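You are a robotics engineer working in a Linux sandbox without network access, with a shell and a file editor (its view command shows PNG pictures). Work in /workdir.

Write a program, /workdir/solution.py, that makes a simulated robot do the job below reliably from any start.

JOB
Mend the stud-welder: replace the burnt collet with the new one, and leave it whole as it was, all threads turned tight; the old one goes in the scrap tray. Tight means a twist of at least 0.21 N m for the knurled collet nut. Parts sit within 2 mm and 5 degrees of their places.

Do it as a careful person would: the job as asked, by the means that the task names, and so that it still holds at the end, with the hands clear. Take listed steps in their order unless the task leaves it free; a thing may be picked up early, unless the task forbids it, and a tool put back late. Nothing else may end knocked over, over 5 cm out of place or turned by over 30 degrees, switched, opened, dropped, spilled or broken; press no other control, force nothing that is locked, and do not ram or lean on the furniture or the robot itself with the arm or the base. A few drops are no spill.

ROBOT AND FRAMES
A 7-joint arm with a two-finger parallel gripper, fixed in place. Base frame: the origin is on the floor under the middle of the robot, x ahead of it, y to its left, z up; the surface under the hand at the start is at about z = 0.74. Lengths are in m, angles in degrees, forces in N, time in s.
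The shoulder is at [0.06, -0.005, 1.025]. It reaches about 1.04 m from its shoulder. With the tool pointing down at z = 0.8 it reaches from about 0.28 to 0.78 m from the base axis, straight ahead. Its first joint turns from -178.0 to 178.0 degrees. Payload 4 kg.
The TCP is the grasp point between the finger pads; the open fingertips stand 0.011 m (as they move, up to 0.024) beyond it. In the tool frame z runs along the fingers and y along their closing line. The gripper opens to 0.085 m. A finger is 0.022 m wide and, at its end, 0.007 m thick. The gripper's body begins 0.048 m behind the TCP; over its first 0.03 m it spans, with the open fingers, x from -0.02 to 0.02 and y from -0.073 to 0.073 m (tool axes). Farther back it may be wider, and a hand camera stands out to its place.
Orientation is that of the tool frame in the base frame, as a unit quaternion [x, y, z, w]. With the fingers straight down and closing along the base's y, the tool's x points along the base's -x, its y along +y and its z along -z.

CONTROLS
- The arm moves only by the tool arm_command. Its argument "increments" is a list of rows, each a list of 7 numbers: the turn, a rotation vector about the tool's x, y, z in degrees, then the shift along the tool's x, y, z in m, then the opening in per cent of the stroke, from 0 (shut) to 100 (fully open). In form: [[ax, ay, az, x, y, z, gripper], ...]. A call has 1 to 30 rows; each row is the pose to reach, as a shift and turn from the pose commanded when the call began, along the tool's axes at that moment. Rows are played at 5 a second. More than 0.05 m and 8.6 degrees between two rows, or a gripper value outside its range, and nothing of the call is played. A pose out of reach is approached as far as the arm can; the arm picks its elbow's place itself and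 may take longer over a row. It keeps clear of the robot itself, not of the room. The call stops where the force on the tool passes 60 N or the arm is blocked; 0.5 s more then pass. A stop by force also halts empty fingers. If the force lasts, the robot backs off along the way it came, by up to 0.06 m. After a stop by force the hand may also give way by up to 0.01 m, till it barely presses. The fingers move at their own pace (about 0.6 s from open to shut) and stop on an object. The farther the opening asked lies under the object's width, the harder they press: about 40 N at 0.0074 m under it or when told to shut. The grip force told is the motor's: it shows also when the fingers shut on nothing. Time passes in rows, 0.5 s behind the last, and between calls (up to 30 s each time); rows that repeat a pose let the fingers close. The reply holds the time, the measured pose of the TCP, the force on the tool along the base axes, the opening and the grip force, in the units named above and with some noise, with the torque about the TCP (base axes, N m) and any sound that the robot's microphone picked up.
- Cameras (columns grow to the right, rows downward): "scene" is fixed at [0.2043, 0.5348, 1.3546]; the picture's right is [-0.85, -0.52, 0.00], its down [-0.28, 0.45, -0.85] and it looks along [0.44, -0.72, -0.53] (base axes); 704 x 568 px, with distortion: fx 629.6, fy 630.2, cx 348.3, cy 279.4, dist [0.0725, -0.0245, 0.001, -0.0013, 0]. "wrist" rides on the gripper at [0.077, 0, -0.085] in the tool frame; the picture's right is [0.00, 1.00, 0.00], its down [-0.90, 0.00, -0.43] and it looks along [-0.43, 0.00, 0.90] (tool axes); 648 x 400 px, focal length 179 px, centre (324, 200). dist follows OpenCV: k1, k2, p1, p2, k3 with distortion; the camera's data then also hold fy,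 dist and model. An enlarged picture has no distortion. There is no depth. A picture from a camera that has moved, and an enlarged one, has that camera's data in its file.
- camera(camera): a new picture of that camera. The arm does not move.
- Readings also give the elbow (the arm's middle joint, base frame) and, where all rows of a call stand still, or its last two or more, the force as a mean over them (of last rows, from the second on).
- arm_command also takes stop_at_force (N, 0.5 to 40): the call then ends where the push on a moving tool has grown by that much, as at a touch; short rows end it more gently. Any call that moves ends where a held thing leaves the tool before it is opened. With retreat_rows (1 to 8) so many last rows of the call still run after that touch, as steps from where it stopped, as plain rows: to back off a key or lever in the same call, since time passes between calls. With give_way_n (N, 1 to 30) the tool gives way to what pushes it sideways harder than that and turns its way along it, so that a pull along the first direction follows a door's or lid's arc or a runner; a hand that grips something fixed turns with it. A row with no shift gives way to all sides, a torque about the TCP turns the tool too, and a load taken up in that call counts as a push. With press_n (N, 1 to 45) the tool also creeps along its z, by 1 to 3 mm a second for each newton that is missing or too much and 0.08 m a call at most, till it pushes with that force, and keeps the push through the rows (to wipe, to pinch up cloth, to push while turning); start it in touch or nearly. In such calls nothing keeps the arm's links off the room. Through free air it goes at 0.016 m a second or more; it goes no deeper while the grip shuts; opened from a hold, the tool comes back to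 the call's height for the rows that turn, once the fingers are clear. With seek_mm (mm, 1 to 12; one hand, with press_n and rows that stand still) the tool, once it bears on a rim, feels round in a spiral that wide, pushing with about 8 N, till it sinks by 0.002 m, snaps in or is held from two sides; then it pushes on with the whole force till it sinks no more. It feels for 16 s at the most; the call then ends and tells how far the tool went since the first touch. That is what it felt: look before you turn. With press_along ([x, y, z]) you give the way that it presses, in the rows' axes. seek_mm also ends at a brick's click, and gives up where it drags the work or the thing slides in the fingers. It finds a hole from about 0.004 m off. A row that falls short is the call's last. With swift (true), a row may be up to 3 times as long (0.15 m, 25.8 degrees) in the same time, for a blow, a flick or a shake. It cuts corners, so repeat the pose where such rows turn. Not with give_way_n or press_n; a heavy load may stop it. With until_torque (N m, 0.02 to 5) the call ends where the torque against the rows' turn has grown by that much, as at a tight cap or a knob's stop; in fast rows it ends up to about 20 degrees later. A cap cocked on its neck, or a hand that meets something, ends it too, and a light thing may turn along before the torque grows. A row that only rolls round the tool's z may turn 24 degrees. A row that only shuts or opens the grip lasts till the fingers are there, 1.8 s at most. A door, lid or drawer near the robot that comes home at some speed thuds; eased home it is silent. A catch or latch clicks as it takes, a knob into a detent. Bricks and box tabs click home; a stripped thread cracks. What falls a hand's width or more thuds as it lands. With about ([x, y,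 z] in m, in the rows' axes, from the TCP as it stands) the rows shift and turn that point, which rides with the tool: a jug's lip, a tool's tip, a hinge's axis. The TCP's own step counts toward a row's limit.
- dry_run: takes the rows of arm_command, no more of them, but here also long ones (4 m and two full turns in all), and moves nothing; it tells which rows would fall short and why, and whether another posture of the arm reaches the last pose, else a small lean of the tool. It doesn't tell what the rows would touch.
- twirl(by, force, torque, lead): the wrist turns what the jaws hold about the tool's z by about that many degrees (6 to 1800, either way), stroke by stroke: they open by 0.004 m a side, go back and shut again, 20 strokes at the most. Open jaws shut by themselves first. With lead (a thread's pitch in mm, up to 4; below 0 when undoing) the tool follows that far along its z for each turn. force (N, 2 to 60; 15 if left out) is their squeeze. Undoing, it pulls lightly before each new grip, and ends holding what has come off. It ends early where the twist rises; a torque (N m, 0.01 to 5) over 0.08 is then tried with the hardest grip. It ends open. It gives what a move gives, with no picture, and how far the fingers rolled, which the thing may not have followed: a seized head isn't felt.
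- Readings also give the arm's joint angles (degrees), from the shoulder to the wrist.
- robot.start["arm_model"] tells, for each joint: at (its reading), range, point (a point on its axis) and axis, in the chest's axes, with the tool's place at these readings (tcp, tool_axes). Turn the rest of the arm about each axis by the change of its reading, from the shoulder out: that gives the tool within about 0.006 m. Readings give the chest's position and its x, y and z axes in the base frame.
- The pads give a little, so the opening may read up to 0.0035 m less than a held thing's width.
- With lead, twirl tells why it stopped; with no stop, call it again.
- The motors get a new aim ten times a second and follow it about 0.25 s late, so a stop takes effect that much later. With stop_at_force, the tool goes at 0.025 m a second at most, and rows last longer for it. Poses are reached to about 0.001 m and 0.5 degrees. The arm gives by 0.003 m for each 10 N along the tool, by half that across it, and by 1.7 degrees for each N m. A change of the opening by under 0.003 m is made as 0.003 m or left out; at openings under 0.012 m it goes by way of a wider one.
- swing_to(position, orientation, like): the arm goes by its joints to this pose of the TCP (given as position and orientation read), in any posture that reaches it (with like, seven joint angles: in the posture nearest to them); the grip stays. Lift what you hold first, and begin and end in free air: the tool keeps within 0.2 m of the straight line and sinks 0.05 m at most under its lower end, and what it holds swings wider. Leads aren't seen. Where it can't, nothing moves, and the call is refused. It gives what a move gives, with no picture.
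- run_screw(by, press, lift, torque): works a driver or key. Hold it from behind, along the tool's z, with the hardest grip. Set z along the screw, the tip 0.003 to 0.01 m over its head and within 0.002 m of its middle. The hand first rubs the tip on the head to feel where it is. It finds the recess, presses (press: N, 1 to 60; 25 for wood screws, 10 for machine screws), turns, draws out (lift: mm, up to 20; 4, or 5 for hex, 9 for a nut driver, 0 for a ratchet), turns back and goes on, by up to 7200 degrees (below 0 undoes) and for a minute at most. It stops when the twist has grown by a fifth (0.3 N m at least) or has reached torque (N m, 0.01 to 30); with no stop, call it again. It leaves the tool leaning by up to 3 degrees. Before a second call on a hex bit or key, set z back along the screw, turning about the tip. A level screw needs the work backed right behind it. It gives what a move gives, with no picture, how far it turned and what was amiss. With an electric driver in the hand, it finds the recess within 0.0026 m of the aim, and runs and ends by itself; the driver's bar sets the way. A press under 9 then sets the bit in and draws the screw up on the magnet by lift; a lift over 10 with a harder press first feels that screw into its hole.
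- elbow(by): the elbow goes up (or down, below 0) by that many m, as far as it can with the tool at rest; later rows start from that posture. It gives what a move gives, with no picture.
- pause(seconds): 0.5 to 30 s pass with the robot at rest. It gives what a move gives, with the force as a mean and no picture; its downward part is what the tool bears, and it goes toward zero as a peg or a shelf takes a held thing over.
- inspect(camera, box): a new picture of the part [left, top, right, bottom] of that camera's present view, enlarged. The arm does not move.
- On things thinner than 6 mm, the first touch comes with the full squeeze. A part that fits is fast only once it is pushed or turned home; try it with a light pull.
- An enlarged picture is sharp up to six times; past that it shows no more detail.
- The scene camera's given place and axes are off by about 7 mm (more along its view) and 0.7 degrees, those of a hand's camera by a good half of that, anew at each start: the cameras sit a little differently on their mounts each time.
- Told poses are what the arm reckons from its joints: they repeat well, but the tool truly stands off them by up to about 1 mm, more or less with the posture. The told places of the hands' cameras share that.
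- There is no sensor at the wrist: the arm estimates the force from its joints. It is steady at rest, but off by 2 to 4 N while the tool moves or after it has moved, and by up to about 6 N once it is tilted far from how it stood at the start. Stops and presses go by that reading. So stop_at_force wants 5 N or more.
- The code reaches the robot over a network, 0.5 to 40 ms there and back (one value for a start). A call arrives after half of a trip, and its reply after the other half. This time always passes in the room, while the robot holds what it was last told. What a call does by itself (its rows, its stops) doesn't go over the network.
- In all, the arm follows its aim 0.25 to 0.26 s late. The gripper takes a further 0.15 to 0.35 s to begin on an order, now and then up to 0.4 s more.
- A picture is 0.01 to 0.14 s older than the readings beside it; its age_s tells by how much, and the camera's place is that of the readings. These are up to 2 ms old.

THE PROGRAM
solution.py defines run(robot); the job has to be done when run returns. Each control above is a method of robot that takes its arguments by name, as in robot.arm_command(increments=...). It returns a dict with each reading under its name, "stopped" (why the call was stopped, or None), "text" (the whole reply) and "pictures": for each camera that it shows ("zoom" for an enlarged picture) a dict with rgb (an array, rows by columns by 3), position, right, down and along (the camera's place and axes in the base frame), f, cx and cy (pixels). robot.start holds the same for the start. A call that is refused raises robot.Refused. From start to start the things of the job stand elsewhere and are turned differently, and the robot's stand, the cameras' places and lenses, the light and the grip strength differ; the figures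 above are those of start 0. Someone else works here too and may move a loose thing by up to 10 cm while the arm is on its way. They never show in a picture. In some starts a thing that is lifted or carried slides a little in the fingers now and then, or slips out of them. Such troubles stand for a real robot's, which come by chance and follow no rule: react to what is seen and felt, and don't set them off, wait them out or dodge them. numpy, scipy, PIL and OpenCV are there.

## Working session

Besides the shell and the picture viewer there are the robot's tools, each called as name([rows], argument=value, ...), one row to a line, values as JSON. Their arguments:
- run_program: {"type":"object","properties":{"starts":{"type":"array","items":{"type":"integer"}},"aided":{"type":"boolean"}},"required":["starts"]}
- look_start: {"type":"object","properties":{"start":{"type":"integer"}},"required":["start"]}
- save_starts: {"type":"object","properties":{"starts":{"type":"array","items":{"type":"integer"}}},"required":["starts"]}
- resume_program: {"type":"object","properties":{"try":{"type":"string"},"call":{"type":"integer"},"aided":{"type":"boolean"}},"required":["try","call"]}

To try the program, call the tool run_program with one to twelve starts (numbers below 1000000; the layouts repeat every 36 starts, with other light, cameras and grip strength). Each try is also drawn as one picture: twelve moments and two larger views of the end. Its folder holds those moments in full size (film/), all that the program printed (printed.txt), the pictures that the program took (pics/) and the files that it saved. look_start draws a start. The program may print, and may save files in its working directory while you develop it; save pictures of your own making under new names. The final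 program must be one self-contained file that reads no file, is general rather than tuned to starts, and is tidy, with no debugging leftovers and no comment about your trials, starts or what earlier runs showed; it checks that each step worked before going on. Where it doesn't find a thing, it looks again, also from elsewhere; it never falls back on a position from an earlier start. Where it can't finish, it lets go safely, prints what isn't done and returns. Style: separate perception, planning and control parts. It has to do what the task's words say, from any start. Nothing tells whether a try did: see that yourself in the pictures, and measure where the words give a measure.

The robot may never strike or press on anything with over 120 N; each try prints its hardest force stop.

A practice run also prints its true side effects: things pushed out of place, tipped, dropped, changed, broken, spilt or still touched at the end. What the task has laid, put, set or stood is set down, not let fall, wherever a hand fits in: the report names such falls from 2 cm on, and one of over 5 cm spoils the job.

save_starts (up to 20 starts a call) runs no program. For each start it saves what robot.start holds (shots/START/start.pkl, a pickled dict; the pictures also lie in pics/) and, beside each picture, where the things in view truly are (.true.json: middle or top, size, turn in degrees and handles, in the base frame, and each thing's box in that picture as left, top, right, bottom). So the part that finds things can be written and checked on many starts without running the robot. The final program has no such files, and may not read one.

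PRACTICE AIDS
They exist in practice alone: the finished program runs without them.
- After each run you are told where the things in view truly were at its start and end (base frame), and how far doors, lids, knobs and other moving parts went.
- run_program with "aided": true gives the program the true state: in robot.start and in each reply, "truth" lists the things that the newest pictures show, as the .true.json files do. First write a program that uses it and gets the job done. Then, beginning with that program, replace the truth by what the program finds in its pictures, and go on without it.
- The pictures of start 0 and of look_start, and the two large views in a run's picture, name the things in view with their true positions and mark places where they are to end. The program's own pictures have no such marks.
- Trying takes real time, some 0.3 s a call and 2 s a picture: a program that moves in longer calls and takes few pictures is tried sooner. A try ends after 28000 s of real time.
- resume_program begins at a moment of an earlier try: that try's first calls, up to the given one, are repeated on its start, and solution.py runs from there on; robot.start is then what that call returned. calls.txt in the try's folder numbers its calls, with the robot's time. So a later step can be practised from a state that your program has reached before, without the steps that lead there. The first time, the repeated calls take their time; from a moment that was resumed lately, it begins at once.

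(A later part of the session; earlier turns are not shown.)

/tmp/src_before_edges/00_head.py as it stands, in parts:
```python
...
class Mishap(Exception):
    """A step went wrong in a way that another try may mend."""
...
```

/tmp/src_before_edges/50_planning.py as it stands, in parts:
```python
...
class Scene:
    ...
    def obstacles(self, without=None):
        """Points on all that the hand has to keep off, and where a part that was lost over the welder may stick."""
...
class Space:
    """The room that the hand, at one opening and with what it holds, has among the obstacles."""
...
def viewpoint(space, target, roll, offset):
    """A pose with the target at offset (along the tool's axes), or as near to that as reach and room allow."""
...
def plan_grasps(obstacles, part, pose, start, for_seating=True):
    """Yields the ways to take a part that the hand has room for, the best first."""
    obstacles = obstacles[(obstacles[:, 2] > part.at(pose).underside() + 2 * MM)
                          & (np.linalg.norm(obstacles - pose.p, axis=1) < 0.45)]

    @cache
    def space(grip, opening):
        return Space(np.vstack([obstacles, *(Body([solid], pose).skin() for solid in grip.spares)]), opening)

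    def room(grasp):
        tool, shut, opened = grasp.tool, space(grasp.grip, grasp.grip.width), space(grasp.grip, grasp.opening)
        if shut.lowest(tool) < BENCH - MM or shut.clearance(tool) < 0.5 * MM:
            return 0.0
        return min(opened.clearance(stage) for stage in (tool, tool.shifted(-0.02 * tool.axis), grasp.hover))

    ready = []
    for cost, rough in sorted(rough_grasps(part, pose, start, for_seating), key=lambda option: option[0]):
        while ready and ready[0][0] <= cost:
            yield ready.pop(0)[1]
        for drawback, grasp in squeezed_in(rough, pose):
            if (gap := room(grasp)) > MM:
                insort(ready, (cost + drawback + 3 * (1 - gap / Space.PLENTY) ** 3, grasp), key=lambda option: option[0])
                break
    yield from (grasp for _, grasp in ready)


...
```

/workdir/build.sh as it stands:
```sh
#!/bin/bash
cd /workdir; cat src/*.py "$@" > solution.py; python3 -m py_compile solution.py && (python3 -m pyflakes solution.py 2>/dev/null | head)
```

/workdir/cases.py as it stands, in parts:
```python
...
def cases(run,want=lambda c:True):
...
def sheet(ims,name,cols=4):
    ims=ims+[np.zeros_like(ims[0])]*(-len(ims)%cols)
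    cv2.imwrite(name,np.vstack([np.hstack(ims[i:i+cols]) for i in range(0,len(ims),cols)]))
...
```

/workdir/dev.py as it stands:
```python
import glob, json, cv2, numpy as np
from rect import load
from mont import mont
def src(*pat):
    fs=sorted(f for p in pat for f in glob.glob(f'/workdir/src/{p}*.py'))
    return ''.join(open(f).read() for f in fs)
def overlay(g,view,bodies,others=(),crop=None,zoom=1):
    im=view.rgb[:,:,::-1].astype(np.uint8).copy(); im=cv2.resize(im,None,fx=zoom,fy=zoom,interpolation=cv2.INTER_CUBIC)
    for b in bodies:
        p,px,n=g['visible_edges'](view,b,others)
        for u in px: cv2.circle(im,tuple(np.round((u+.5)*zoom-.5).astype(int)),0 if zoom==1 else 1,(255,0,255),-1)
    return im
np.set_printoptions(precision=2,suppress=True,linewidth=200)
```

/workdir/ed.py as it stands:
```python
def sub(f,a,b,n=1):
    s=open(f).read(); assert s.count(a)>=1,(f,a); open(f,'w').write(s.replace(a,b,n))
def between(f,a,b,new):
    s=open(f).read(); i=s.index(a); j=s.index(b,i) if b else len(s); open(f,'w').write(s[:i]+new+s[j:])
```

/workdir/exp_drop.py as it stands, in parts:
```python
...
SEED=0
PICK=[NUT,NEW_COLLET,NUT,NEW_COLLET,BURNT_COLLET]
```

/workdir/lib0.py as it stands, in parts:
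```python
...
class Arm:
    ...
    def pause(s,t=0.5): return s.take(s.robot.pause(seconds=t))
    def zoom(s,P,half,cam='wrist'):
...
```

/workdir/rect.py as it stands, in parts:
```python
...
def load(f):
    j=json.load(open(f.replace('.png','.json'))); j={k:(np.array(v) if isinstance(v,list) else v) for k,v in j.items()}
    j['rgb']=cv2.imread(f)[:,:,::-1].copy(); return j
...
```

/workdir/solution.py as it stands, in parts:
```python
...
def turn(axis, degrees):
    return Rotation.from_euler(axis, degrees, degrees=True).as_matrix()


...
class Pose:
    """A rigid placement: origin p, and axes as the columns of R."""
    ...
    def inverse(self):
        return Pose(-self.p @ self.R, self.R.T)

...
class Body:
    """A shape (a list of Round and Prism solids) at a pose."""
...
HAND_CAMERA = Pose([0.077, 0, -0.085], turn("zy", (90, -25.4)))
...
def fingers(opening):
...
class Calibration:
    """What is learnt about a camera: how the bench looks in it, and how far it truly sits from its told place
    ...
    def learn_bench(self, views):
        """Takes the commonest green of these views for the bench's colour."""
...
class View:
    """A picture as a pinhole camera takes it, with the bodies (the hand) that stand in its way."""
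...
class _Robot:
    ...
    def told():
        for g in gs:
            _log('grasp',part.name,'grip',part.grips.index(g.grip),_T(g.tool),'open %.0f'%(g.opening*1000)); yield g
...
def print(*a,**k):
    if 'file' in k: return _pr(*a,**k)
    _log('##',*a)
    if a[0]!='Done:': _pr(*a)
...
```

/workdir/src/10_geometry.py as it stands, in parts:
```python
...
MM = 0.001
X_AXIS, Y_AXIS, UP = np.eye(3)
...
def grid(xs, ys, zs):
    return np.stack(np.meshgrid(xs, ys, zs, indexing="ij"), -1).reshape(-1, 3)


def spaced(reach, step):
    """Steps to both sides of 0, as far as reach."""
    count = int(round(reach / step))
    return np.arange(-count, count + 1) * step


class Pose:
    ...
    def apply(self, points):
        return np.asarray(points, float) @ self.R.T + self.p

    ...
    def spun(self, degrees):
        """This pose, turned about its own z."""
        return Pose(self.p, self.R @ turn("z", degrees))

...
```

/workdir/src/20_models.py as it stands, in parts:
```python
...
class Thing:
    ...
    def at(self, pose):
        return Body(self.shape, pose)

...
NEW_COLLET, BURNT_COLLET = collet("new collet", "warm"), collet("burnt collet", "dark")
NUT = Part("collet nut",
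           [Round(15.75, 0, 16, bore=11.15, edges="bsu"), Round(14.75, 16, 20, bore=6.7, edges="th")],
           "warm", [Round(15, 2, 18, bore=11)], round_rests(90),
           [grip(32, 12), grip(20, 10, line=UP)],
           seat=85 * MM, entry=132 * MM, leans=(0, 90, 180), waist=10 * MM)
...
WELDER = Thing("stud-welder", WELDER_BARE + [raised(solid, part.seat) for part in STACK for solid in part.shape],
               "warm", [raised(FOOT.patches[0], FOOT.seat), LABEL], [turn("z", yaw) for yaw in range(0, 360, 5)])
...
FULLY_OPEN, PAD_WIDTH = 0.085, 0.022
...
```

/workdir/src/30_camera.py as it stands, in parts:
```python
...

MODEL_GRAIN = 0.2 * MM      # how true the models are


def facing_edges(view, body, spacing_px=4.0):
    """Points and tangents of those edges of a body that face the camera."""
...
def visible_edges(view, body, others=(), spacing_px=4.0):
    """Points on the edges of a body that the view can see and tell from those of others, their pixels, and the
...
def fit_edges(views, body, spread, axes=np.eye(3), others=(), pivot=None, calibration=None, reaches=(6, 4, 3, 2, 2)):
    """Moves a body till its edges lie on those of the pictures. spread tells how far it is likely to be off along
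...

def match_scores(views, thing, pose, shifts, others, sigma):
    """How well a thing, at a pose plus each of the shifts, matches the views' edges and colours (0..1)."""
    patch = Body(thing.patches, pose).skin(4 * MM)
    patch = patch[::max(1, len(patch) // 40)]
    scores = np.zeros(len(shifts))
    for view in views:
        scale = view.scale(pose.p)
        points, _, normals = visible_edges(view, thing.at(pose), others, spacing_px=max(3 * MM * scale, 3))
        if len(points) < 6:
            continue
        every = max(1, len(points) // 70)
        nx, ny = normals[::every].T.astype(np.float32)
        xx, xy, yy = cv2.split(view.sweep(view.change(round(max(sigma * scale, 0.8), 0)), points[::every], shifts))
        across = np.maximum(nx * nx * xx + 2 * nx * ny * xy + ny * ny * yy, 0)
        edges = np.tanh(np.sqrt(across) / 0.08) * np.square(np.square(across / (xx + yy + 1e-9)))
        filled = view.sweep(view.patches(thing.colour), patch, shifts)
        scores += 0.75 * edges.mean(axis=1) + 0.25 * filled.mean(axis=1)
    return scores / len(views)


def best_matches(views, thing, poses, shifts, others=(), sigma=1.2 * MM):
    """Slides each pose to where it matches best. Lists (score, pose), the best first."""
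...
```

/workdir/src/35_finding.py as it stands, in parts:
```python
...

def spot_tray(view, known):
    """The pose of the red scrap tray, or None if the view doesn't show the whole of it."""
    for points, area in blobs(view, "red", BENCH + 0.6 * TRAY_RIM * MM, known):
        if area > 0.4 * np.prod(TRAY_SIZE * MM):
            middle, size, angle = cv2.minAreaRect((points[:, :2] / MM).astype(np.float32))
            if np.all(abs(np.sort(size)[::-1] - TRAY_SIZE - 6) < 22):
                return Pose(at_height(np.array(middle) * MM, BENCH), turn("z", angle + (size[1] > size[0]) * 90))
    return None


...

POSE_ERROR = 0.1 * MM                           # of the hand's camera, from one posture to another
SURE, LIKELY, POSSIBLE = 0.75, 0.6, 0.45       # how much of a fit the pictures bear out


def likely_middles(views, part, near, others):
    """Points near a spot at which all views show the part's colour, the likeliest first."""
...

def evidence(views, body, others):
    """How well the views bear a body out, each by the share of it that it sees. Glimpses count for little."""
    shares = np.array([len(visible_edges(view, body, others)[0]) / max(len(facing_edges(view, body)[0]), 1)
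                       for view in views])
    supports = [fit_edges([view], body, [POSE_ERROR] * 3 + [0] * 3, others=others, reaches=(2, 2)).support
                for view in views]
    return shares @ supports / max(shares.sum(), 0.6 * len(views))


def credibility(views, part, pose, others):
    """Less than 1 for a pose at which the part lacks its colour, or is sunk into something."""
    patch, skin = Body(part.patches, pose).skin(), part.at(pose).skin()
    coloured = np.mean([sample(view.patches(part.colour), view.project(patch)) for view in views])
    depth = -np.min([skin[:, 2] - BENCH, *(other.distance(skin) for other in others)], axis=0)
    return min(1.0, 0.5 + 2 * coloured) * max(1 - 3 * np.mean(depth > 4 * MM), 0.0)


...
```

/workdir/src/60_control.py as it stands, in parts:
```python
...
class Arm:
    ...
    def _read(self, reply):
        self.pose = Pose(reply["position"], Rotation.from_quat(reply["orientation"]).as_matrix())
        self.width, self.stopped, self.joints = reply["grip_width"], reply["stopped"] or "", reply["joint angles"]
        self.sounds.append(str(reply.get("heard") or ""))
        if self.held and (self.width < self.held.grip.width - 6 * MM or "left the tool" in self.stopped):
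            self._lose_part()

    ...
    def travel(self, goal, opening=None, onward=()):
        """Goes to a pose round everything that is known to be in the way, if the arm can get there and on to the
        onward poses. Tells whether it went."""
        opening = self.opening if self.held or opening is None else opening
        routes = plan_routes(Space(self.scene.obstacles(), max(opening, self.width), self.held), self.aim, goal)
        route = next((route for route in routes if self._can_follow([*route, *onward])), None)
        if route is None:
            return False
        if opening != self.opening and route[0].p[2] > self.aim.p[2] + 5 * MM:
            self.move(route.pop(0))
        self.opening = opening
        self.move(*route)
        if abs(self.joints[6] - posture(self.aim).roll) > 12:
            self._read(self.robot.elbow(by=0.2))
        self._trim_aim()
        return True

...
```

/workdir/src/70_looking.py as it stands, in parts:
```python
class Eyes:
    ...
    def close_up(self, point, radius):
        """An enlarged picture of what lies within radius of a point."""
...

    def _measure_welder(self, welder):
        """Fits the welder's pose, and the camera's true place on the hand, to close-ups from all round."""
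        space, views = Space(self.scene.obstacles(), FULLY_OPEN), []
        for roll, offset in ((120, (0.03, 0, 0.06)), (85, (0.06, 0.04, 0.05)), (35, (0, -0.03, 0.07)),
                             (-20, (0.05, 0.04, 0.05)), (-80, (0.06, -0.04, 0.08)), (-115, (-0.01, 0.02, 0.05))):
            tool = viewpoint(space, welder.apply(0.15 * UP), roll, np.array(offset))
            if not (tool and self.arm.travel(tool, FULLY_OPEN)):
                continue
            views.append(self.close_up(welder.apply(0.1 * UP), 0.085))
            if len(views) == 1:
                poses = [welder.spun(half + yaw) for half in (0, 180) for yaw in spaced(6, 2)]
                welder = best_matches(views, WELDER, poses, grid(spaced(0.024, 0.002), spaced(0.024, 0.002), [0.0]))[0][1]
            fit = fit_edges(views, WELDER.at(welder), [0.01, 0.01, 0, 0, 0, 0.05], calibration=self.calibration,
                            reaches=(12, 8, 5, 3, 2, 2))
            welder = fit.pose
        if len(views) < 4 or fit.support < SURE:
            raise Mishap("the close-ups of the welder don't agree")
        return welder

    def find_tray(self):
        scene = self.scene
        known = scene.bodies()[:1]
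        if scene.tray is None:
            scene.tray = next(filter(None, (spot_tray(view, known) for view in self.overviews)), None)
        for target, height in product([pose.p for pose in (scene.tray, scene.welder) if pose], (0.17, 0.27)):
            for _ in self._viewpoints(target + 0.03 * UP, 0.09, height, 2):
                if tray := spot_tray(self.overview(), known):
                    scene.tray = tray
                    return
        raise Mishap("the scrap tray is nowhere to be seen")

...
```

```bash
cd /workdir && python3 - <<'E'
from ed import *
sub('src/60_control.py','''            self._read(self.robot.elbow(by=0.2))
''','''            self._read(self.robot.elbow(by=0.2))
            self._read(self.robot.pause(seconds=0.6))
''')
between('src/35_finding.py','def evidence(','def credibility(','''def support_in(view, body, others=()):
    """How much of the edge that a view sees of a body it bears out."""
    return fit_edges([view], body, [POSE_ERROR] * 3 + [0] * 3, others=others, reaches=(2, 2)).support


def evidence(views, body, others):
    """How well the views bear a body out, each by the share of it that it sees. Glimpses count for little."""
    shares = np.array([len(visible_edges(view, body, others)[0]) / max(len(facing_edges(view, body)[0]), 1)
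                       for view in views])
    return shares @ [support_in(view, body, others) for view in views] / max(shares.sum(), 0.6 * len(views))


''')
sub('src/35_finding.py','''def spot_tray(''','''def fit_welder(views, welder, calibration):
    """Fits the welder's pose, and with it the camera's true place on the hand, to close-ups from all round.
    None if too few of them agree."""
    def fitted(views, pose):
        return fit_edges(views, WELDER.at(pose), [0.01, 0.01, 0, 0, 0, 0.05], calibration=calibration,
                         reaches=(12, 8, 5, 3, 2, 2)).pose

    poses = [welder.spun(half + yaw) for half in (0, 180) for yaw in spaced(6, 2)]
    welder = best_matches(views[:1], WELDER, poses, grid(spaced(0.024, 0.002), spaced(0.024, 0.002), [0.0]))[0][1]
    for count in range(1, len(views) + 1):
        welder = fitted(views[:count], welder)
    for least in (LIKELY, (LIKELY + SURE) / 2):
        views = [view for view in views if support_in(view, WELDER.at(welder)) > least]
        welder = fitted(views, welder)
    return welder if len(views) >= 4 else None


def spot_tray(''')
sub('src/35_finding.py','''POSE_ERROR = 0.1 * MM                           # of the hand's camera, from one posture to another
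SURE, LIKELY, POSSIBLE = 0.75, 0.6, 0.45       # how much of a fit the pictures bear out


''','')
sub('src/35_finding.py','''def support_in(view, body, others=()):
    """How much of the edge that a view sees of a body it bears out."""
    return fit_edges([view], body, [POSE_ERROR] * 3 + [0] * 3, others=others, reaches=(2, 2)).support


''','')
sub('src/30_camera.py','''MODEL_GRAIN = 0.2 * MM      # how true the models are
''','''MODEL_GRAIN = 0.2 * MM                      # how true the models are
POSE_ERROR = 0.1 * MM                       # of the hand's camera, from one posture to another
SURE, LIKELY, POSSIBLE = 0.75, 0.6, 0.45    # how much of a fit the pictures bear out
''')
sub('src/30_camera.py','''def match_scores(''','''def support_in(view, body, others=()):
    """How much of the edge that a view sees of a body it bears out."""
    return fit_edges([view], body, [POSE_ERROR] * 3 + [0] * 3, others=others, reaches=(2, 2)).support


def match_scores(''')
between('src/70_looking.py','    def _measure_welder(','    def find_tray(','''    def _measure_welder(self, rough):
        space, views = Space(self.scene.obstacles(), FULLY_OPEN), []
        for roll, offset in ((120, (0.03, 0, 0.06)), (85, (0.06, 0.04, 0.05)), (35, (0, -0.03, 0.07)),
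                             (-20, (0.05, 0.04, 0.05)), (-80, (0.06, -0.04, 0.08)), (-115, (-0.01, 0.02, 0.05))):
            tool = viewpoint(space, rough.apply(0.15 * UP), roll, np.array(offset))
            if tool and self.arm.travel(tool, FULLY_OPEN):
                views.append(self.close_up(rough.apply(0.1 * UP), 0.085))
        if welder := views and fit_welder(views, rough, self.calibration):
            return welder
        raise Mishap("the close-ups of the welder don't agree")

''')
E
sed -n 100,125p src/35_finding.py; grep -n "the parts ---" -A5 src/35_finding.py; ./build.sh debug.py; cat cases.py | head -30; grep -h "spot_welder\|_measure_welder" runs/03[3-6]_*/log.txt | grep -v None | awk '{print}' | cut -c1-75 | sort | uniq | head -60
```

```text
def fit_welder(views, welder, calibration):
    """Fits the welder's pose, and with it the camera's true place on the hand, to close-ups from all round.
    None if too few of them agree."""
    def fitted(views, pose):
        return fit_edges(views, WELDER.at(pose), [0.01, 0.01, 0, 0, 0, 0.05], calibration=calibration,
                         reaches=(12, 8, 5, 3, 2, 2)).pose

    poses = [welder.spun(half + yaw) for half in (0, 180) for yaw in spaced(6, 2)]
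    welder = best_matches(views[:1], WELDER, poses, grid(spaced(0.024, 0.002), spaced(0.024, 0.002), [0.0]))[0][1]
    for count in range(1, len(views) + 1):
        welder = fitted(views[:count], welder)
    for least in (LIKELY, (LIKELY + SURE) / 2):
        views = [view for view in views if support_in(view, WELDER.at(welder)) > least]
        welder = fitted(views, welder)
    return welder if len(views) >= 4 else None


def spot_tray(view, known):
    """The pose of the red scrap tray, or None if the view doesn't show the whole of it."""
    for points, area in blobs(view, "red", BENCH + 0.6 * TRAY_RIM * MM, known):
        if area > 0.4 * np.prod(TRAY_SIZE * MM):
            middle, size, angle = cv2.minAreaRect((points[:, :2] / MM).astype(np.float32))
            if np.all(abs(np.sort(size)[::-1] - TRAY_SIZE - 6) < 22):
                return Pose(at_height(np.array(middle) * MM, BENCH), turn("z", angle + (size[1] > size[0]) * 90))
129:# ---- the parts ---------------------------------------------------------------------------------------
130-
131-def likely_middles(views, part, near, others):
132-    """Points near a spot at which all views show the part's colour, the likeliest first."""
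133-    points = at_height(near, BENCH) + grid(spaced(0.06, 0.004), spaced(0.06, 0.004), np.arange(0.006, 0.16, 0.004))
134-    votes = 1 - 2 * (points[:, 2] - BENCH) - 4 * np.linalg.norm((points - near)[:, :2], axis=1)
exec(open('/workdir/dev.py').read())
exec(src(''))
import pickle
def mkview(d):
    c=Calibration(); c.offset=d['offset'].copy(); c.bench=d['bench']
    return View(d['picture'],c,[Body(fingers(d['width']),Pose(*s)) for s in d['screens']])
PARTS={p.name:p for p in (NEW_COLLET,BURNT_COLLET,NUT,GUARD,FOOT)}
def cases(run,want=lambda c:True):
    import glob
    D=pickle.load(open(f'/workdir/runs/{run}'+'/cases.pkl','rb'))
    for c in D['cases']:
        if not want(c): continue
        c=dict(c); c['views']=[mkview(v) for v in c['views']]; c['part']=PARTS[c['part']]
        for k in ('pose','result','welder','tool'):
            if c.get(k): c[k]=Pose(*c[k])
        c['parts']={PARTS[k]:Pose(*v) for k,v in c['parts'].items()}
        c['others']=[Body(WELDER_BARE,c['welder'])]+[p.at(x) for p,x in c['parts'].items() if p is not c['part']]
        yield c
def edgeview(view,body,others=(),size=300):
    im=view.rgb[:,:,::-1].astype(np.uint8).copy()
    p,px,n=visible_edges(view,body,others)
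    if len(px):
        o,cl=edge_offsets(view,px,n,2); s=cl*np.exp(-.5*(o/1.2)**2)
    mid=view.project(body.corners()); lo,hi=mid.min(0),mid.max(0); c=(lo+hi)/2; h=max(hi-lo)*.6+5
    k=size/(2*h); M=np.array([[k,0,size/2-k*c[0]],[0,k,size/2-k*c[1]]])
    im=cv2.warpAffine(im,M,(size,size),flags=cv2.INTER_CUBIC)
    for u,q in zip(px,s if len(px) else []): cv2.circle(im,tuple(np.round(M@[*u,1]).astype(int)),1,(0,255,0) if q>.5 else (0,0,255),-1)
    return im
def sheet(ims,name,cols=4):
    ims=ims+[np.zeros_like(ims[0])]*(-len(ims)%cols)
[  3    4] spot_welder [ 587.5 -181.   740. ] lean 0.0 yaw 0.0 (4.8s)
[  3    4] spot_welder [ 587.6 -181.2  740. ] lean 0.0 yaw 0.0 (3.6s)
[  3    4] spot_welder [ 590.7 -130.7  740. ] lean 0.0 yaw 0.0 (7.1s)
[  3    5] spot_welder [642.3 -82.3 740. ] lean 0.0 yaw 0.0 (6.3s)
[  3   13] spot_welder [ 585.2 -182.   740. ] lean 0.0 yaw 0.0 (5.2s)
[  3   13] spot_welder [ 591.2 -128.7  740. ] lean 0.0 yaw 180.0 (4.5s)
[  3   13] spot_welder [ 591.8 -128.   740. ] lean 0.0 yaw 180.0 (3.5s)
[  3   13] spot_welder [ 591.8 -128.   740. ] lean 0.0 yaw 180.0 (3.6s)
[  3   13] spot_welder [ 592.  -128.8  740. ] lean 0.0 yaw 0.0 (4.2s)
[  3   13] spot_welder [ 693.4 -139.9  740. ] lean 0.0 yaw 0.0 (6.5s)
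[  3   13] spot_welder [635.4 -81.4 740. ] lean 0.0 yaw 0.0 (4.6s)
[  3   13] spot_welder [635.4 -81.4 740. ] lean 0.0 yaw 0.0 (5.9s)
[  3   13] spot_welder [637.4 -81.2 740. ] lean 0.0 yaw 0.0 (4.4s)
[  3   13] spot_welder [637.6 -81.6 740. ] lean 0.0 yaw 0.0 (6.4s)
[  5   10] spot_welder [ 587.3 -277.7  740. ] lean 0.0 yaw 0.0 (3.9s)
[  5   10] spot_welder [ 587.7 -277.7  740. ] lean 0.0 yaw 0.0 (3.4s)
[  5   10] spot_welder [ 587.8 -277.9  740. ] lean 0.0 yaw 0.0 (3.9s)
[  5   11] spot_welder [ 689.3 -230.9  740. ] lean 0.0 yaw 0.0 (2.7s)
[  5   13] spot_welder [ 640.8 -229.1  740. ] lean 0.0 yaw 0.0 (2.6s)
[  7   14] spot_welder [ 256.9 -583.7  740. ] lean 0.0 yaw -45.0 (2.5s)
[  7   14] spot_welder [ 257.  -584.2  740. ] lean 0.0 yaw -45.0 (2.6s)
[  7   15] spot_welder [ 256.7 -584.3  740. ] lean 0.0 yaw -45.0 (4.0s)
[  7   15] spot_welder [ 257.2 -584.3  740. ] lean 0.0 yaw -45.0 (4.0s)
[  9   22] spot_welder [ 642.3 -280.5  740. ] lean 0.0 yaw 0.0 (2.1s)
[ 29   49] _measure_welder [ 689.  -130.5  740. ] lean 0.0 yaw 0.1 mount [ 
[ 30   35] _measure_welder [ 589.9 -180.3  740. ] lean 0.0 yaw 0.1 mount [-
[ 30   37] _measure_welder [ 589.8 -180.3  740. ] lean 0.0 yaw 0.0 mount [-
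[ 30   48] _measure_welder [ 589.7 -180.2  740. ] lean 0.0 yaw -0.0 mount [
[ 31   45] _measure_welder [ 690.  -229.4  740. ] lean 0.0 yaw 0.1 mount [-
[ 31   46] _measure_welder [ 640.6 -230.1  740. ] lean 0.0 yaw -0.1 mount [
[ 31   49] _measure_welder [640.  -79.4 740. ] lean 0.0 yaw 0.1 mount [-1.7
[ 31   51] _measure_welder [640.  -79.5 740. ] lean 0.0 yaw 0.2 mount [-1.7
[ 31   52] _measure_welder [640.  -79.5 740. ] lean 0.0 yaw 0.1 mount [-1.7
[ 32   44] _measure_welder [ 590.2 -280.4  740. ] lean 0.0 yaw 0.0 mount [-
[ 32   45] _measure_welder [ 590.1 -280.4  740. ] lean 0.0 yaw 0.1 mount [-
[ 32   46] _measure_welder [ 590.2 -280.4  740. ] lean 0.0 yaw 0.1 mount [-
[ 32   52] _measure_welder [ 590.2 -130.1  740. ] lean 0.0 yaw 0.2 mount [ 
[ 32   53] _measure_welder [ 590.4 -130.   740. ] lean 0.0 yaw 0.0 mount [ 
[ 32   54] _measure_welder [ 590.3 -130.1  740. ] lean 0.0 yaw 0.1 mount [ 
[ 33   44] _measure_welder [ 590.5 -130.5  740. ] lean 0.0 yaw -0.0 mount [
[ 33   46] _measure_welder [639.5 -80.5 740. ] lean 0.0 yaw 0.0 mount [ 1.3
[ 33   51] _measure_welder [ 590.4 -130.1  740. ] lean 0.0 yaw 0.0 mount [ 
[ 34   48] _measure_welder [ 254.5 -579.6  740. ] lean 0.0 yaw -45.0 mount 
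[ 34   48] _measure_welder [ 254.5 -579.7  740. ] lean 0.0 yaw -45.1 mount 
[ 34   51] _measure_welder [ 254.5 -579.6  740. ] lean 0.0 yaw -44.9 mount 
[ 35   54] spot_welder [640.7 -80.3 740. ] lean 0.0 yaw 0.0 (4.2s)
[ 35   55] _measure_welder [ 640.3 -280.   740. ] lean 0.0 yaw 0.2 mount [ 
[ 63   90] _measure_welder [640.2 -79.5 740. ] lean 0.0 yaw -0.1 mount [-1.
```

```bash
cd /workdir && export OMP_NUM_THREADS=1 && cat > /tmp/c3.py <<'E'
exec(open('/workdir/cases.py').read())
import glob,re,time
for R in sorted(glob.glob('/workdir/runs/033_*'))+['/workdir/runs/034_start125']:
    cal=Calibration()
    cal.learn_bench([View(load(R+'/pics/000_wrist.png'),cal)])
    def mk(f):
        j=load(f); v=View(j,cal); tool=v.told@HAND_CAMERA.inverse(); v.screens=[Body(fingers(.085),tool)]; return v
    A=[mk(f) for f in sorted(glob.glob(R+'/pics/*zoom.png'))[:6]]
    l=[x for x in open(R+'/log.txt') if 'spot_welder [' in x][0]
    p=np.array(re.search(r'welder \[(.*?)\]',l).group(1).split(),float)/1000; yaw=float(re.search(r'yaw (\S+)',l).group(1))
    t=time.time(); w=fit_welder(A,Pose(p,turn('z',yaw)),cal)
    print(R[-12:],w.p*1000,round(w.yaw,2),cal.offset*([1000]*3+[57.3]*3),[round(support_in(v,WELDER.at(w)),2) for v in A],round(time.time()-t,1))
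E
python3 /tmp/c3.py; awk 'length>120{print FILENAME": "FNR": "length}' src/*.py; python3 -m pyflakes solution.py; ./build.sh; python3 - <<'E'
import ast,re
s=open('/workdir/solution.py').read(); t=ast.parse(s)
names=set()
for n in ast.walk(t):
    if isinstance(n,(ast.FunctionDef,ast.ClassDef)): names.add(n.name)
    if isinstance(n,ast.Name) and isinstance(n.ctx,ast.Store): names.add(n.id)
    if isinstance(n,ast.Attribute) and isinstance(n.ctx,ast.Store): names.add(n.attr)
    if isinstance(n,ast.alias): names.add(n.asname or n.name)
    if isinstance(n,ast.arg): names.add(n.arg)
print([n for n in names if len(re.findall(r'\b'+n+r'\b',s))<2])
E
```

```text
033_start116 [ 590.36 -130.07  740.  ] 0.01 [ 1.31 -0.58 -4.1  -0.18  0.13  0.08] [0.81, 0.82, 0.84, 0.81, 0.81, 0.82] 3.6
033_start120 [ 254.49 -579.65  740.  ] -44.95 [ 1.81 -1.4  -6.76 -0.09  0.49  0.04] [0.9, 0.91, 0.86, 0.86, 0.89, 0.84] 3.4
033_start121 [ 589.78 -180.27  740.  ] 0.01 [-1.95  0.61  0.1  -0.2  -0.28  0.31] [0.86, 0.85, 0.86, 0.85, 0.86, 0.86] 3.5
033_start122 [ 590.54 -130.51  740.  ] -0.02 [-0.41 -1.45 -1.94 -0.29 -0.06 -0.04] [0.8, 0.81, 0.82, 0.82, 0.78, 0.78] 3.9
033_start123 [ 640.26 -279.95  740.  ] 0.22 [ 0.07  3.01  1.76  0.17 -0.24 -0.25] [0.84, 0.76, 0.8, 0.79, 0.85, 0.84] 3.7
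033_start124 [ 640.6  -230.08  740.  ] -0.06 [ 1.27 -0.   -4.81  0.14 -0.24  0.13] [0.81, 0.8, 0.84, 0.84, 0.8, 0.8] 3.7
033_start125 [640.01 -79.5  740.  ] 0.17 [-1.74  1.74  0.51  0.11 -0.17 -0.43] [0.85, 0.82, 0.82, 0.82, 0.8, 0.77] 3.6
033_start126 [ 589.73 -180.22  740.  ] -0.04 [-3.97 -0.22  2.24 -0.18  0.01 -0.17] [0.89, 0.87, 0.85, 0.86, 0.86, 0.88] 3.7
033_start127 [ 590.14 -280.41  740.  ] 0.07 [-3.18  1.69  2.46  0.4  -0.19 -0.26] [0.83, 0.84, 0.85, 0.83, 0.83, 0.85] 3.4
/033_start40 [639.5  -80.45 740.  ] 0.03 [ 1.3   2.73 -0.64  0.16  0.29  0.01] [0.84, 0.86, 0.84, 0.81, 0.85, 0.83] 3.5
034_start125 [640.11 -79.59 740.  ] -0.09 [-1.37  1.94  0.22  0.15 -0.32 -0.19] [0.52, 0.83, 0.81, 0.83, 0.8, 0.81] 3.5
src/50_planning.py: 365: 121
['__matmul__']
python3.13: No module named pyflakes
```

```bash
cd /workdir && python3 - <<'E'
from ed import *
sub('src/50_planning.py','''                insort(ready, (cost + drawback + 3 * (1 - gap / Space.PLENTY) ** 3, grasp), key=lambda option: option[0])
''','''                cramped = 3 * (1 - gap / Space.PLENTY) ** 3
                insort(ready, (cost + drawback + cramped, grasp), key=lambda option: option[0])
''')
sub('exp_drop.py','PICK=[NUT,NEW_COLLET,NUT,NEW_COLLET,BURNT_COLLET]','PICK=[NUT]')
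sub('exp_drop.py','NDROP=6','NDROP=4')
E
./build.sh debug.py exp_drop.py; ls runs | tail -3
```

```text
036_start120
036_start125
036_start127
```

run_program(starts=[144,146,149,156], aided=true)

```text
start 144: the program ran to its end; ended at 424 s after 234 calls; force stops 0; side effects: none; picture: runs/037_start144/film.png
truly, at the start (base frame, m): new collet middle [0.56, -0.008, 0.771], turned 169.0 degrees; white spatter guard middle [0.59, -0.23, 0.841], turned -90.0 degrees; gun foot middle [0.59, -0.23, 0.876], turned -90.0 degrees; burnt collet middle [0.59, -0.23, 0.845], turned -90.0 degrees; scrap top [0.59, 0.16, 0.744], turned -90.0 degrees; scrap tray middle [0.59, 0.16, 0.752], turned -90.0 degrees
truly, at the end (base frame, m): new collet middle [0.56, -0.008, 0.771], turned 169.0 degrees; knurled collet nut middle [0.68, -0.062, 0.75], turned 51.0 degrees; gun foot middle [0.4, -0.361, 0.754], turned -90.0 degrees; burnt collet middle [0.59, -0.23, 0.845], turned -96.0 degrees; scrap top [0.59, 0.16, 0.744], turned -90.0 degrees; scrap tray middle [0.59, 0.16, 0.752], turned -90.0 degrees; leaflet middle [0.92, 0.029, 0.873], turned -75.0 degrees

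start 146: the program crashed; ended at 423 s after 235 calls; force stops 0; side effects: none; picture: runs/037_start146/film.png
truly, at the start (base frame, m): new collet middle [0.59, -0.224, 0.767], turned 152.0 degrees; white spatter guard middle [0.69, -0.23, 0.841], turned -90.0 degrees; gun foot middle [0.69, -0.23, 0.876], turned -90.0 degrees; scrap top [0.69, 0.16, 0.744], turned -90.0 degrees
truly, at the end (base frame, m): new collet middle [0.59, -0.224, 0.767], turned 152.0 degrees; white spatter guard middle [0.54, -0.12, 0.748], turned -90.0 degrees; knurled collet nut middle [0.51, -0.281, 0.756], turned 63.0 degrees; gun foot middle [0.5, -0.361, 0.754], turned -90.0 degrees; burnt collet middle [0.69, -0.23, 0.845], turned -90.0 degrees
  File "solution.py", line 1991, in run
    try: _S['job']=Job(_Robot(robot)); EXPERIMENT(_S['job'])
                                       ~~~~~~~~~~^^^^^^^^^^^
  File "solution.py", line 2032, in EXPERIMENT
    if part is chosen: torture(part); return
                       ~~~~~~~^^^^^^
  File "solution.py", line 2024, in torture
    n=_S['n']; job.persist(lambda: hands.fetch(part)); _log('@@ OK',part.name,'calls',_S['n']-n)
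               ~~~~~~~~~~~^^^^^^^^^^^^^^^^^^^^^^^^^^^
  File "solution.py", line 1849, in persist
    return step()
  File "solution.py", line 2024, in <lambda>
    n=_S['n']; job.persist(lambda: hands.fetch(part)); _log('@@ OK',part.name,'calls',_S['n']-n)
                                   ~~~~~~~~~~~^^^^^^
  File "solution.py", line 1650, in fetch
    self._pick(part, for_seating)
    ~~~~~~~~~~^^^^^^^^^^^^^^^^^^^
  File "solution.py", line 1663, in _pick
    grip, pose = self._reach_round(part, grasps)
                 ~~~~~~~~~~~~~~~~~^^^^^^^^^^^^^^
  File "solution.py", line 1980, in _reach_round
    return _rr(s,part,told())
  File "solution.py", line 1673, in _reach_round
    grasp = next((grasp for grasp in grasps if arm.travel(grasp.hover, grasp.opening, [grasp.tool])), None)
  File "solution.py", line 1673, in <genexpr>
    grasp = next((grasp for grasp in grasps if arm.travel(grasp.hover, grasp.opening, [grasp.tool])), None)
                                               ~~~~~~~~~~^^^^^^^^^^^^^^^^^^^^^^^^^^^^^^^^^^^^^^^^^^
  File "solution.py", line 1414, in travel
    self.move(*route)
    ~~~~~~~~~^^^^^^^^
  File "solution.py", line 1398, in move
    self._play(path_through(self.aim, goals, step) + [goals[-1]])
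    ~~~~~~~~~~^^^^^^^^^^^^^^^^^^^^^^^^^^^^^^^^^^^^^^^^^^^^^^^^^^^
  File "solution.py", line 1385, in _play
    self._command(chunk, **options)
    ~~~~~~~~~~~~~^^^^^^^^^^^^^^^^^^
  File "solution.py", line 1374, in _command
    self._read(self.robot.arm_command(increments=self._rows(poses), **options))
               ~~~~~~~~~~~~~~~~~~~~~~^^^^^^^^^^^^^^^^^^^^^^^^^^^^^^^^^^^^^^^^^
  File "solution.py", line 1923, in g
    r=f(**kw); _S['n']=_S.get('n',0)+1
           ~~~~~~~~~~~~^^
Refused: row 9 steps farther than a row can; nothing moved

start 149: the program ran to its end; ended at 648 s after 374 calls; force stops 0; side effects: none; picture: runs/037_start149/film.png
truly, at the start (base frame, m): new collet middle [0.618, 0.054, 0.767], turned -129.0 degrees; white spatter guard middle [0.59, -0.08, 0.841], turned -90.0 degrees; gun foot middle [0.59, -0.08, 0.876], turned -90.0 degrees; scrap top [0.59, 0.31, 0.744], turned -90.0 degrees; scrap tray middle [0.59, 0.31, 0.752], turned -90.0 degrees
truly, at the end (base frame, m): new collet middle [0.618, 0.054, 0.767], turned -129.0 degrees; white spatter guard middle [0.44, -0.261, 0.748], turned -97.0 degrees; gun foot middle [0.561, -0.3, 0.754], turned -90.0 degrees; burnt collet middle [0.59, -0.08, 0.845], turned -90.0 degrees; scrap top [0.59, 0.31, 0.744], turned -90.0 degrees; scrap tray middle [0.59, 0.31, 0.752], turned -90.0 degrees
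Trying again, as the collet nut is no longer where it was
Trying again, as the collet nut slipped out of the fingers
Trying again, as the collet nut is nowhere to be seen
Trying again, as the hand can't get at the collet nut
Trying again, as the collet nut is nowhere to be seen

start 156: the program ran to its end; ended at 528 s after 303 calls; force stops 0; side effects: none; picture: runs/037_start156/film.png
truly, at the start (base frame, m): new collet middle [0.44, -0.67, 0.767], turned -60.0 degrees; white spatter guard middle [0.255, -0.58, 0.841], turned -135.0 degrees; knurled collet nut middle [0.255, -0.58, 0.835], turned -135.0 degrees; gun foot middle [0.255, -0.58, 0.876], turned -135.0 degrees; scrap top [0.53, -0.304, 0.744], turned -135.0 degrees
truly, at the end (base frame, m): new collet middle [0.44, -0.67, 0.767], turned -60.0 degrees; white spatter guard middle [0.22, -0.401, 0.748], turned -135.0 degrees; knurled collet nut middle [0.06, -0.621, 0.75], turned 27.0 degrees; gun foot middle [0.06, -0.481, 0.754], turned -135.0 degrees; burnt collet middle [0.255, -0.58, 0.845], turned -136.0 degrees; scrap top [0.53, -0.304, 0.744], turned -135.0 degrees
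Trying again, as the collet nut slipped out of the fingers
```

```bash
cd /workdir && grep -h "@@" runs/037_*/log.txt | cut -c1-220; echo; tail -12 runs/037_start146/log.txt | cut -c1-220; echo; awk '/DROP/{c++} c>=1' runs/037_start149/log.txt | cut -c1-210 | tail -60
```

```text
[145  265] @@ DROP collet nut from [ 52.4  98.8 134. ]
[162  291] @@ OK collet nut calls 16
[166  302] @@ DROP collet nut from [ 55.8 105.5 122.5]
[185  334] @@ OK collet nut calls 18
[187  343] @@ DROP collet nut from [ -4.7  32.4 160.1]
[204  371] @@ OK collet nut calls 16
[208  378] @@ DROP collet nut from [  7.3  14.  157. ]
[228  413] @@ OK collet nut calls 19
[144  277] @@ DROP collet nut from [-112.6  172.8   60.1]
[213  391] @@ OK collet nut calls 68
[215  397] @@ DROP collet nut from [-46.6  73.2 151.4]
[152  280] @@ DROP collet nut from [ -91.4 -182.6   59.6]
[244  446] @@ OK collet nut calls 91
[250  459] @@ DROP collet nut from [-16.9 -33.6 158.1]
[372  648] @@ FAIL collet nut one step failed again and again
[374  648] @@ []
[153  281] @@ DROP collet nut from [ -99.5 -152.3   59.9]
[212  377] @@ OK collet nut calls 58
[214  385] @@ DROP collet nut from [  0.1   0.  157.1]
[234  419] @@ OK collet nut calls 19
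[238  427] @@ DROP collet nut from [ -82.  -124.2   79.1]
[255  454] @@ OK collet nut calls 16
[257  459] @@ DROP collet nut from [ -64.8 -109.4   88. ]
[275  486] @@ OK collet nut calls 17

[197  369] locate_in_hand collet nut slid [-0.2 -0.3  0.5] turned [-0.1 -0.6 -0. ] err [ 0.2 -0.3 -0.5] tilt 0 max 0.78 of 38 
[198  371] _lower_onto gap 3.3 F [-0.9, -0.6, -0.6] off [-0.5 -0.1  0. ] 
[199  372] _release [542.    9.8 762.8] angles [-104.3  -55.2    0.1] posture [ 610.    39.2   85.9 -149.1] 
[207  379] locate collet nut 2v near [540.1   0.8 753.5] -> sup 0.82 [541.5   1.  740.1] lean 0.0 yaw -90.6 err [0.5 0.  0.1] tilt 0 
[207  379] grasp collet nut grip 0 [541.5   1.  764.2] angles [-105.6    0.     0. ] posture [ 484.     0.    36.6 -106.4] open 52
[211  387] locate_again collet nut moved [-0.1  0.6  0. ] err [0.4 0.6 0.1] tilt 0 [0.82] 
[213  391] @@ OK collet nut calls 68
[214  395]    heard thud
[215  397] @@ DROP collet nut from [-46.6  73.2 151.4]
[222  407] locate collet nut 2v near [ 690.  -230.4  835. ] -> sup 0.30 [ 700.  -225.2  825.6] lean 91.4 yaw -12.4 err [180.2  57.5  69.4] tilt 90 (1.2s)
[233  421] locate collet nut 2v near [ 508.4 -277.5  750. ] -> sup 0.76 [ 500.8 -276.2  755.7] lean 90.2 yaw 151.3 err [-0.4  0.2 -0.4] tilt 90 
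[233  421] grasp collet nut grip 0 [ 517.1 -281.5  773. ] angles [-33.9  23.1 -16.3] posture [660.3  12.3  86.8  -9.9] open 52

[152  280] @@ DROP collet nut from [ -91.4 -182.6   59.6]
[165  297] locate collet nut 2v near [ 468.3 -193.   750. ] -> sup 0.80 [ 471.2 -193.1  759.8] lean 180.0 yaw -180.0 err [-0.8 -0.1 -0.2] tilt 180 
[165  297] grasp collet nut grip 0 [ 471.2 -186.2  766. ] angles [90. 35. -0.] posture [411.2  64.6  39.4  32.2] open 52
[169  306] locate_again collet nut moved None  [0.05] 
[169  306] ## Trying again, as the collet nut is no longer where it was
[182  323] locate collet nut 2v near [ 396.8 -188.1  750. ] -> sup 0.80 [ 398.4 -186.8  760.2] lean 180.0 yaw 180.0 err [-0.6  0.2  0.2] tilt 180 
[182  323] grasp collet nut grip 0 [ 404.4 -190.3  766.5] angles [-30.  35.   0.] posture [568.6   0.7  77.7  -0.8] open 52
[186  331] locate_again collet nut moved [0.1 0.  0. ] err [-0.4  0.2  0.2] tilt 180 [0.87] 
[190  340]    stop stopped in row 20: the held thing left the tool; the commanded pose is now the measured one
[190  340]    roll estimate off by -60 [16.6, 81.4, 72.0, 87.5, -21.6, 49.3, -83.4]
[191  344] ## Trying again, as the collet nut slipped out of the fingers
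[206  363] locate collet nut 2v near [ 423.3 -384.   750. ] -> sup 0.80 [ 419.9 -395.   755.8] lean 89.8 yaw 64.0 err [-0.4  0.3 -0.2] tilt 90 
[206  363] grasp collet nut grip 0 [ 426.6 -378.3  766.8] angles [68. 30. -0.] posture [482.8  50.6  40.   54.5] open 52
[210  372] locate_again collet nut moved [-0.   0.2  0. ] err [-0.4  0.4 -0.2] tilt 90 [0.83] 
[218  389] locate_in_hand collet nut slid [-0.2  0.1 -0.6] turned [-0.   0.4 -0. ] err [0.3 0.3 0.2] tilt 0 max 0.84 of 37 
[219  393] _lower_onto gap 3.0 F [-1.6, 2.1, 1.7] off [-0.1 -0.2  0. ] 
[220  394] _release [ 370.  -355.9  761.1] angles [-156.9  -60.1    0.1] posture [ 617.8   39.3   90.7 -151.3] 
[228  403] locate collet nut 2v near [ 360.3 -359.9  753.1] -> sup 0.71 [ 361.1 -359.6  740.8] lean 0.0 yaw 0.2 err [-0.9  0.4  0.8] tilt 0 (4.5s)
[233  413] locate collet nut 3v near [ 361.1 -359.6  750.8] -> sup 0.72 [ 361.1 -359.6  740.4] lean 0.0 yaw 0.1 err [-0.9  0.4  0.4] tilt 0 (6.9s)
[238  428] locate collet nut 4v near [ 361.1 -359.6  750.4] -> sup 0.74 [ 361.1 -359.6  740.3] lean 0.0 yaw -156.9 err [-0.9  0.4  0.3] tilt 0 (6.8s)
[238  428] grasp collet nut grip 0 [ 361.1 -359.6  764.4] angles [53.1  0.   0. ] posture [467.8   0.   34.5 102.7] open 52
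[242  442] locate_again collet nut moved [ 0.1 -0.   0. ] err [-0.8  0.3  0.3] tilt 0 [0.79] 
[244  446] @@ OK collet nut calls 91
[250  459]    heard thud
[250  459] @@ DROP collet nut from [-16.9 -33.6 158.1]
[257  468] locate collet nut 2v near [589.5 -80.4 835. ] -> sup 0.18 [594.9 -84.7 839. ] lean 172.9 yaw 179.9 err [609.9  93.7 773.1] tilt 0 
[303  533] ## Trying again, as the collet nut is nowhere to be seen
[312  548] locate collet nut 2v near [589.5 -80.4 835. ] -> sup 0.77 [557.4 -96.5 750.9] lean 69.6 yaw 0.4  (1.1s)
[312  548] ## Trying again, as the hand can't get at the collet nut
[319  567] locate collet nut 2v near [589.5 -80.4 835. ] -> sup 0.68 [ 540.3 -101.5  763.6] lean 108.1 yaw -179.6  (2.7s)
[324  575] locate collet nut 3v near [ 549.8 -101.5  760.5] -> sup 0.36 [537.  -91.6 752.2] lean 107.0 yaw -179.6  
[371  645] ## Trying again, as the collet nut is nowhere to be seen
[372  648] @@ FAIL collet nut one step failed again and again
[374  648] @@ []
```

```bash
cd /workdir && rm -f v/* && export OMP_NUM_THREADS=1 && cat > /tmp/c4.py <<'E'
exec(open('/workdir/cases.py').read())
ims=[]
for c in cases('037_start149',lambda c:c['n']>250 and c['kind']=='locate'):
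    print(c['n'],len(c['views']),c['support'],[t for t in c['truth'] if 'nut' in t['name']])
    if c['n'] in (257,312,324):
      for v in c['views']:
        im=v.rgb[:,:,::-1].astype(np.uint8).copy()
        p,px,n=visible_edges(v,c['part'].at(c['result']),c['others'])
        for u in px: cv2.circle(im,tuple(np.round(u).astype(int)),1,(0,255,0),-1)
        ims.append(cv2.resize(im,(486,300)))
sheet(ims,'v/a.png',3)
E
python3 /tmp/c4.py | cut -c1-250; ls runs/037_start149/pics | tail -4
```

```text
257 2 0.17865265963053523 [{'name': 'knurled collet nut', 'centre': [-0.016, -0.179, 0.056], 'size': [0.032, 0.032, 0.02], 'yaw': -114.0, 'tilt': 0, 'foot_top_z': [0.046, 0.066]}]
312 2 0.7717775074957156 []
319 2 0.6815672855706044 []
324 3 0.35944420754234374 []
420_wrist.json
420_wrist.png
421_scene.json
421_scene.png
```

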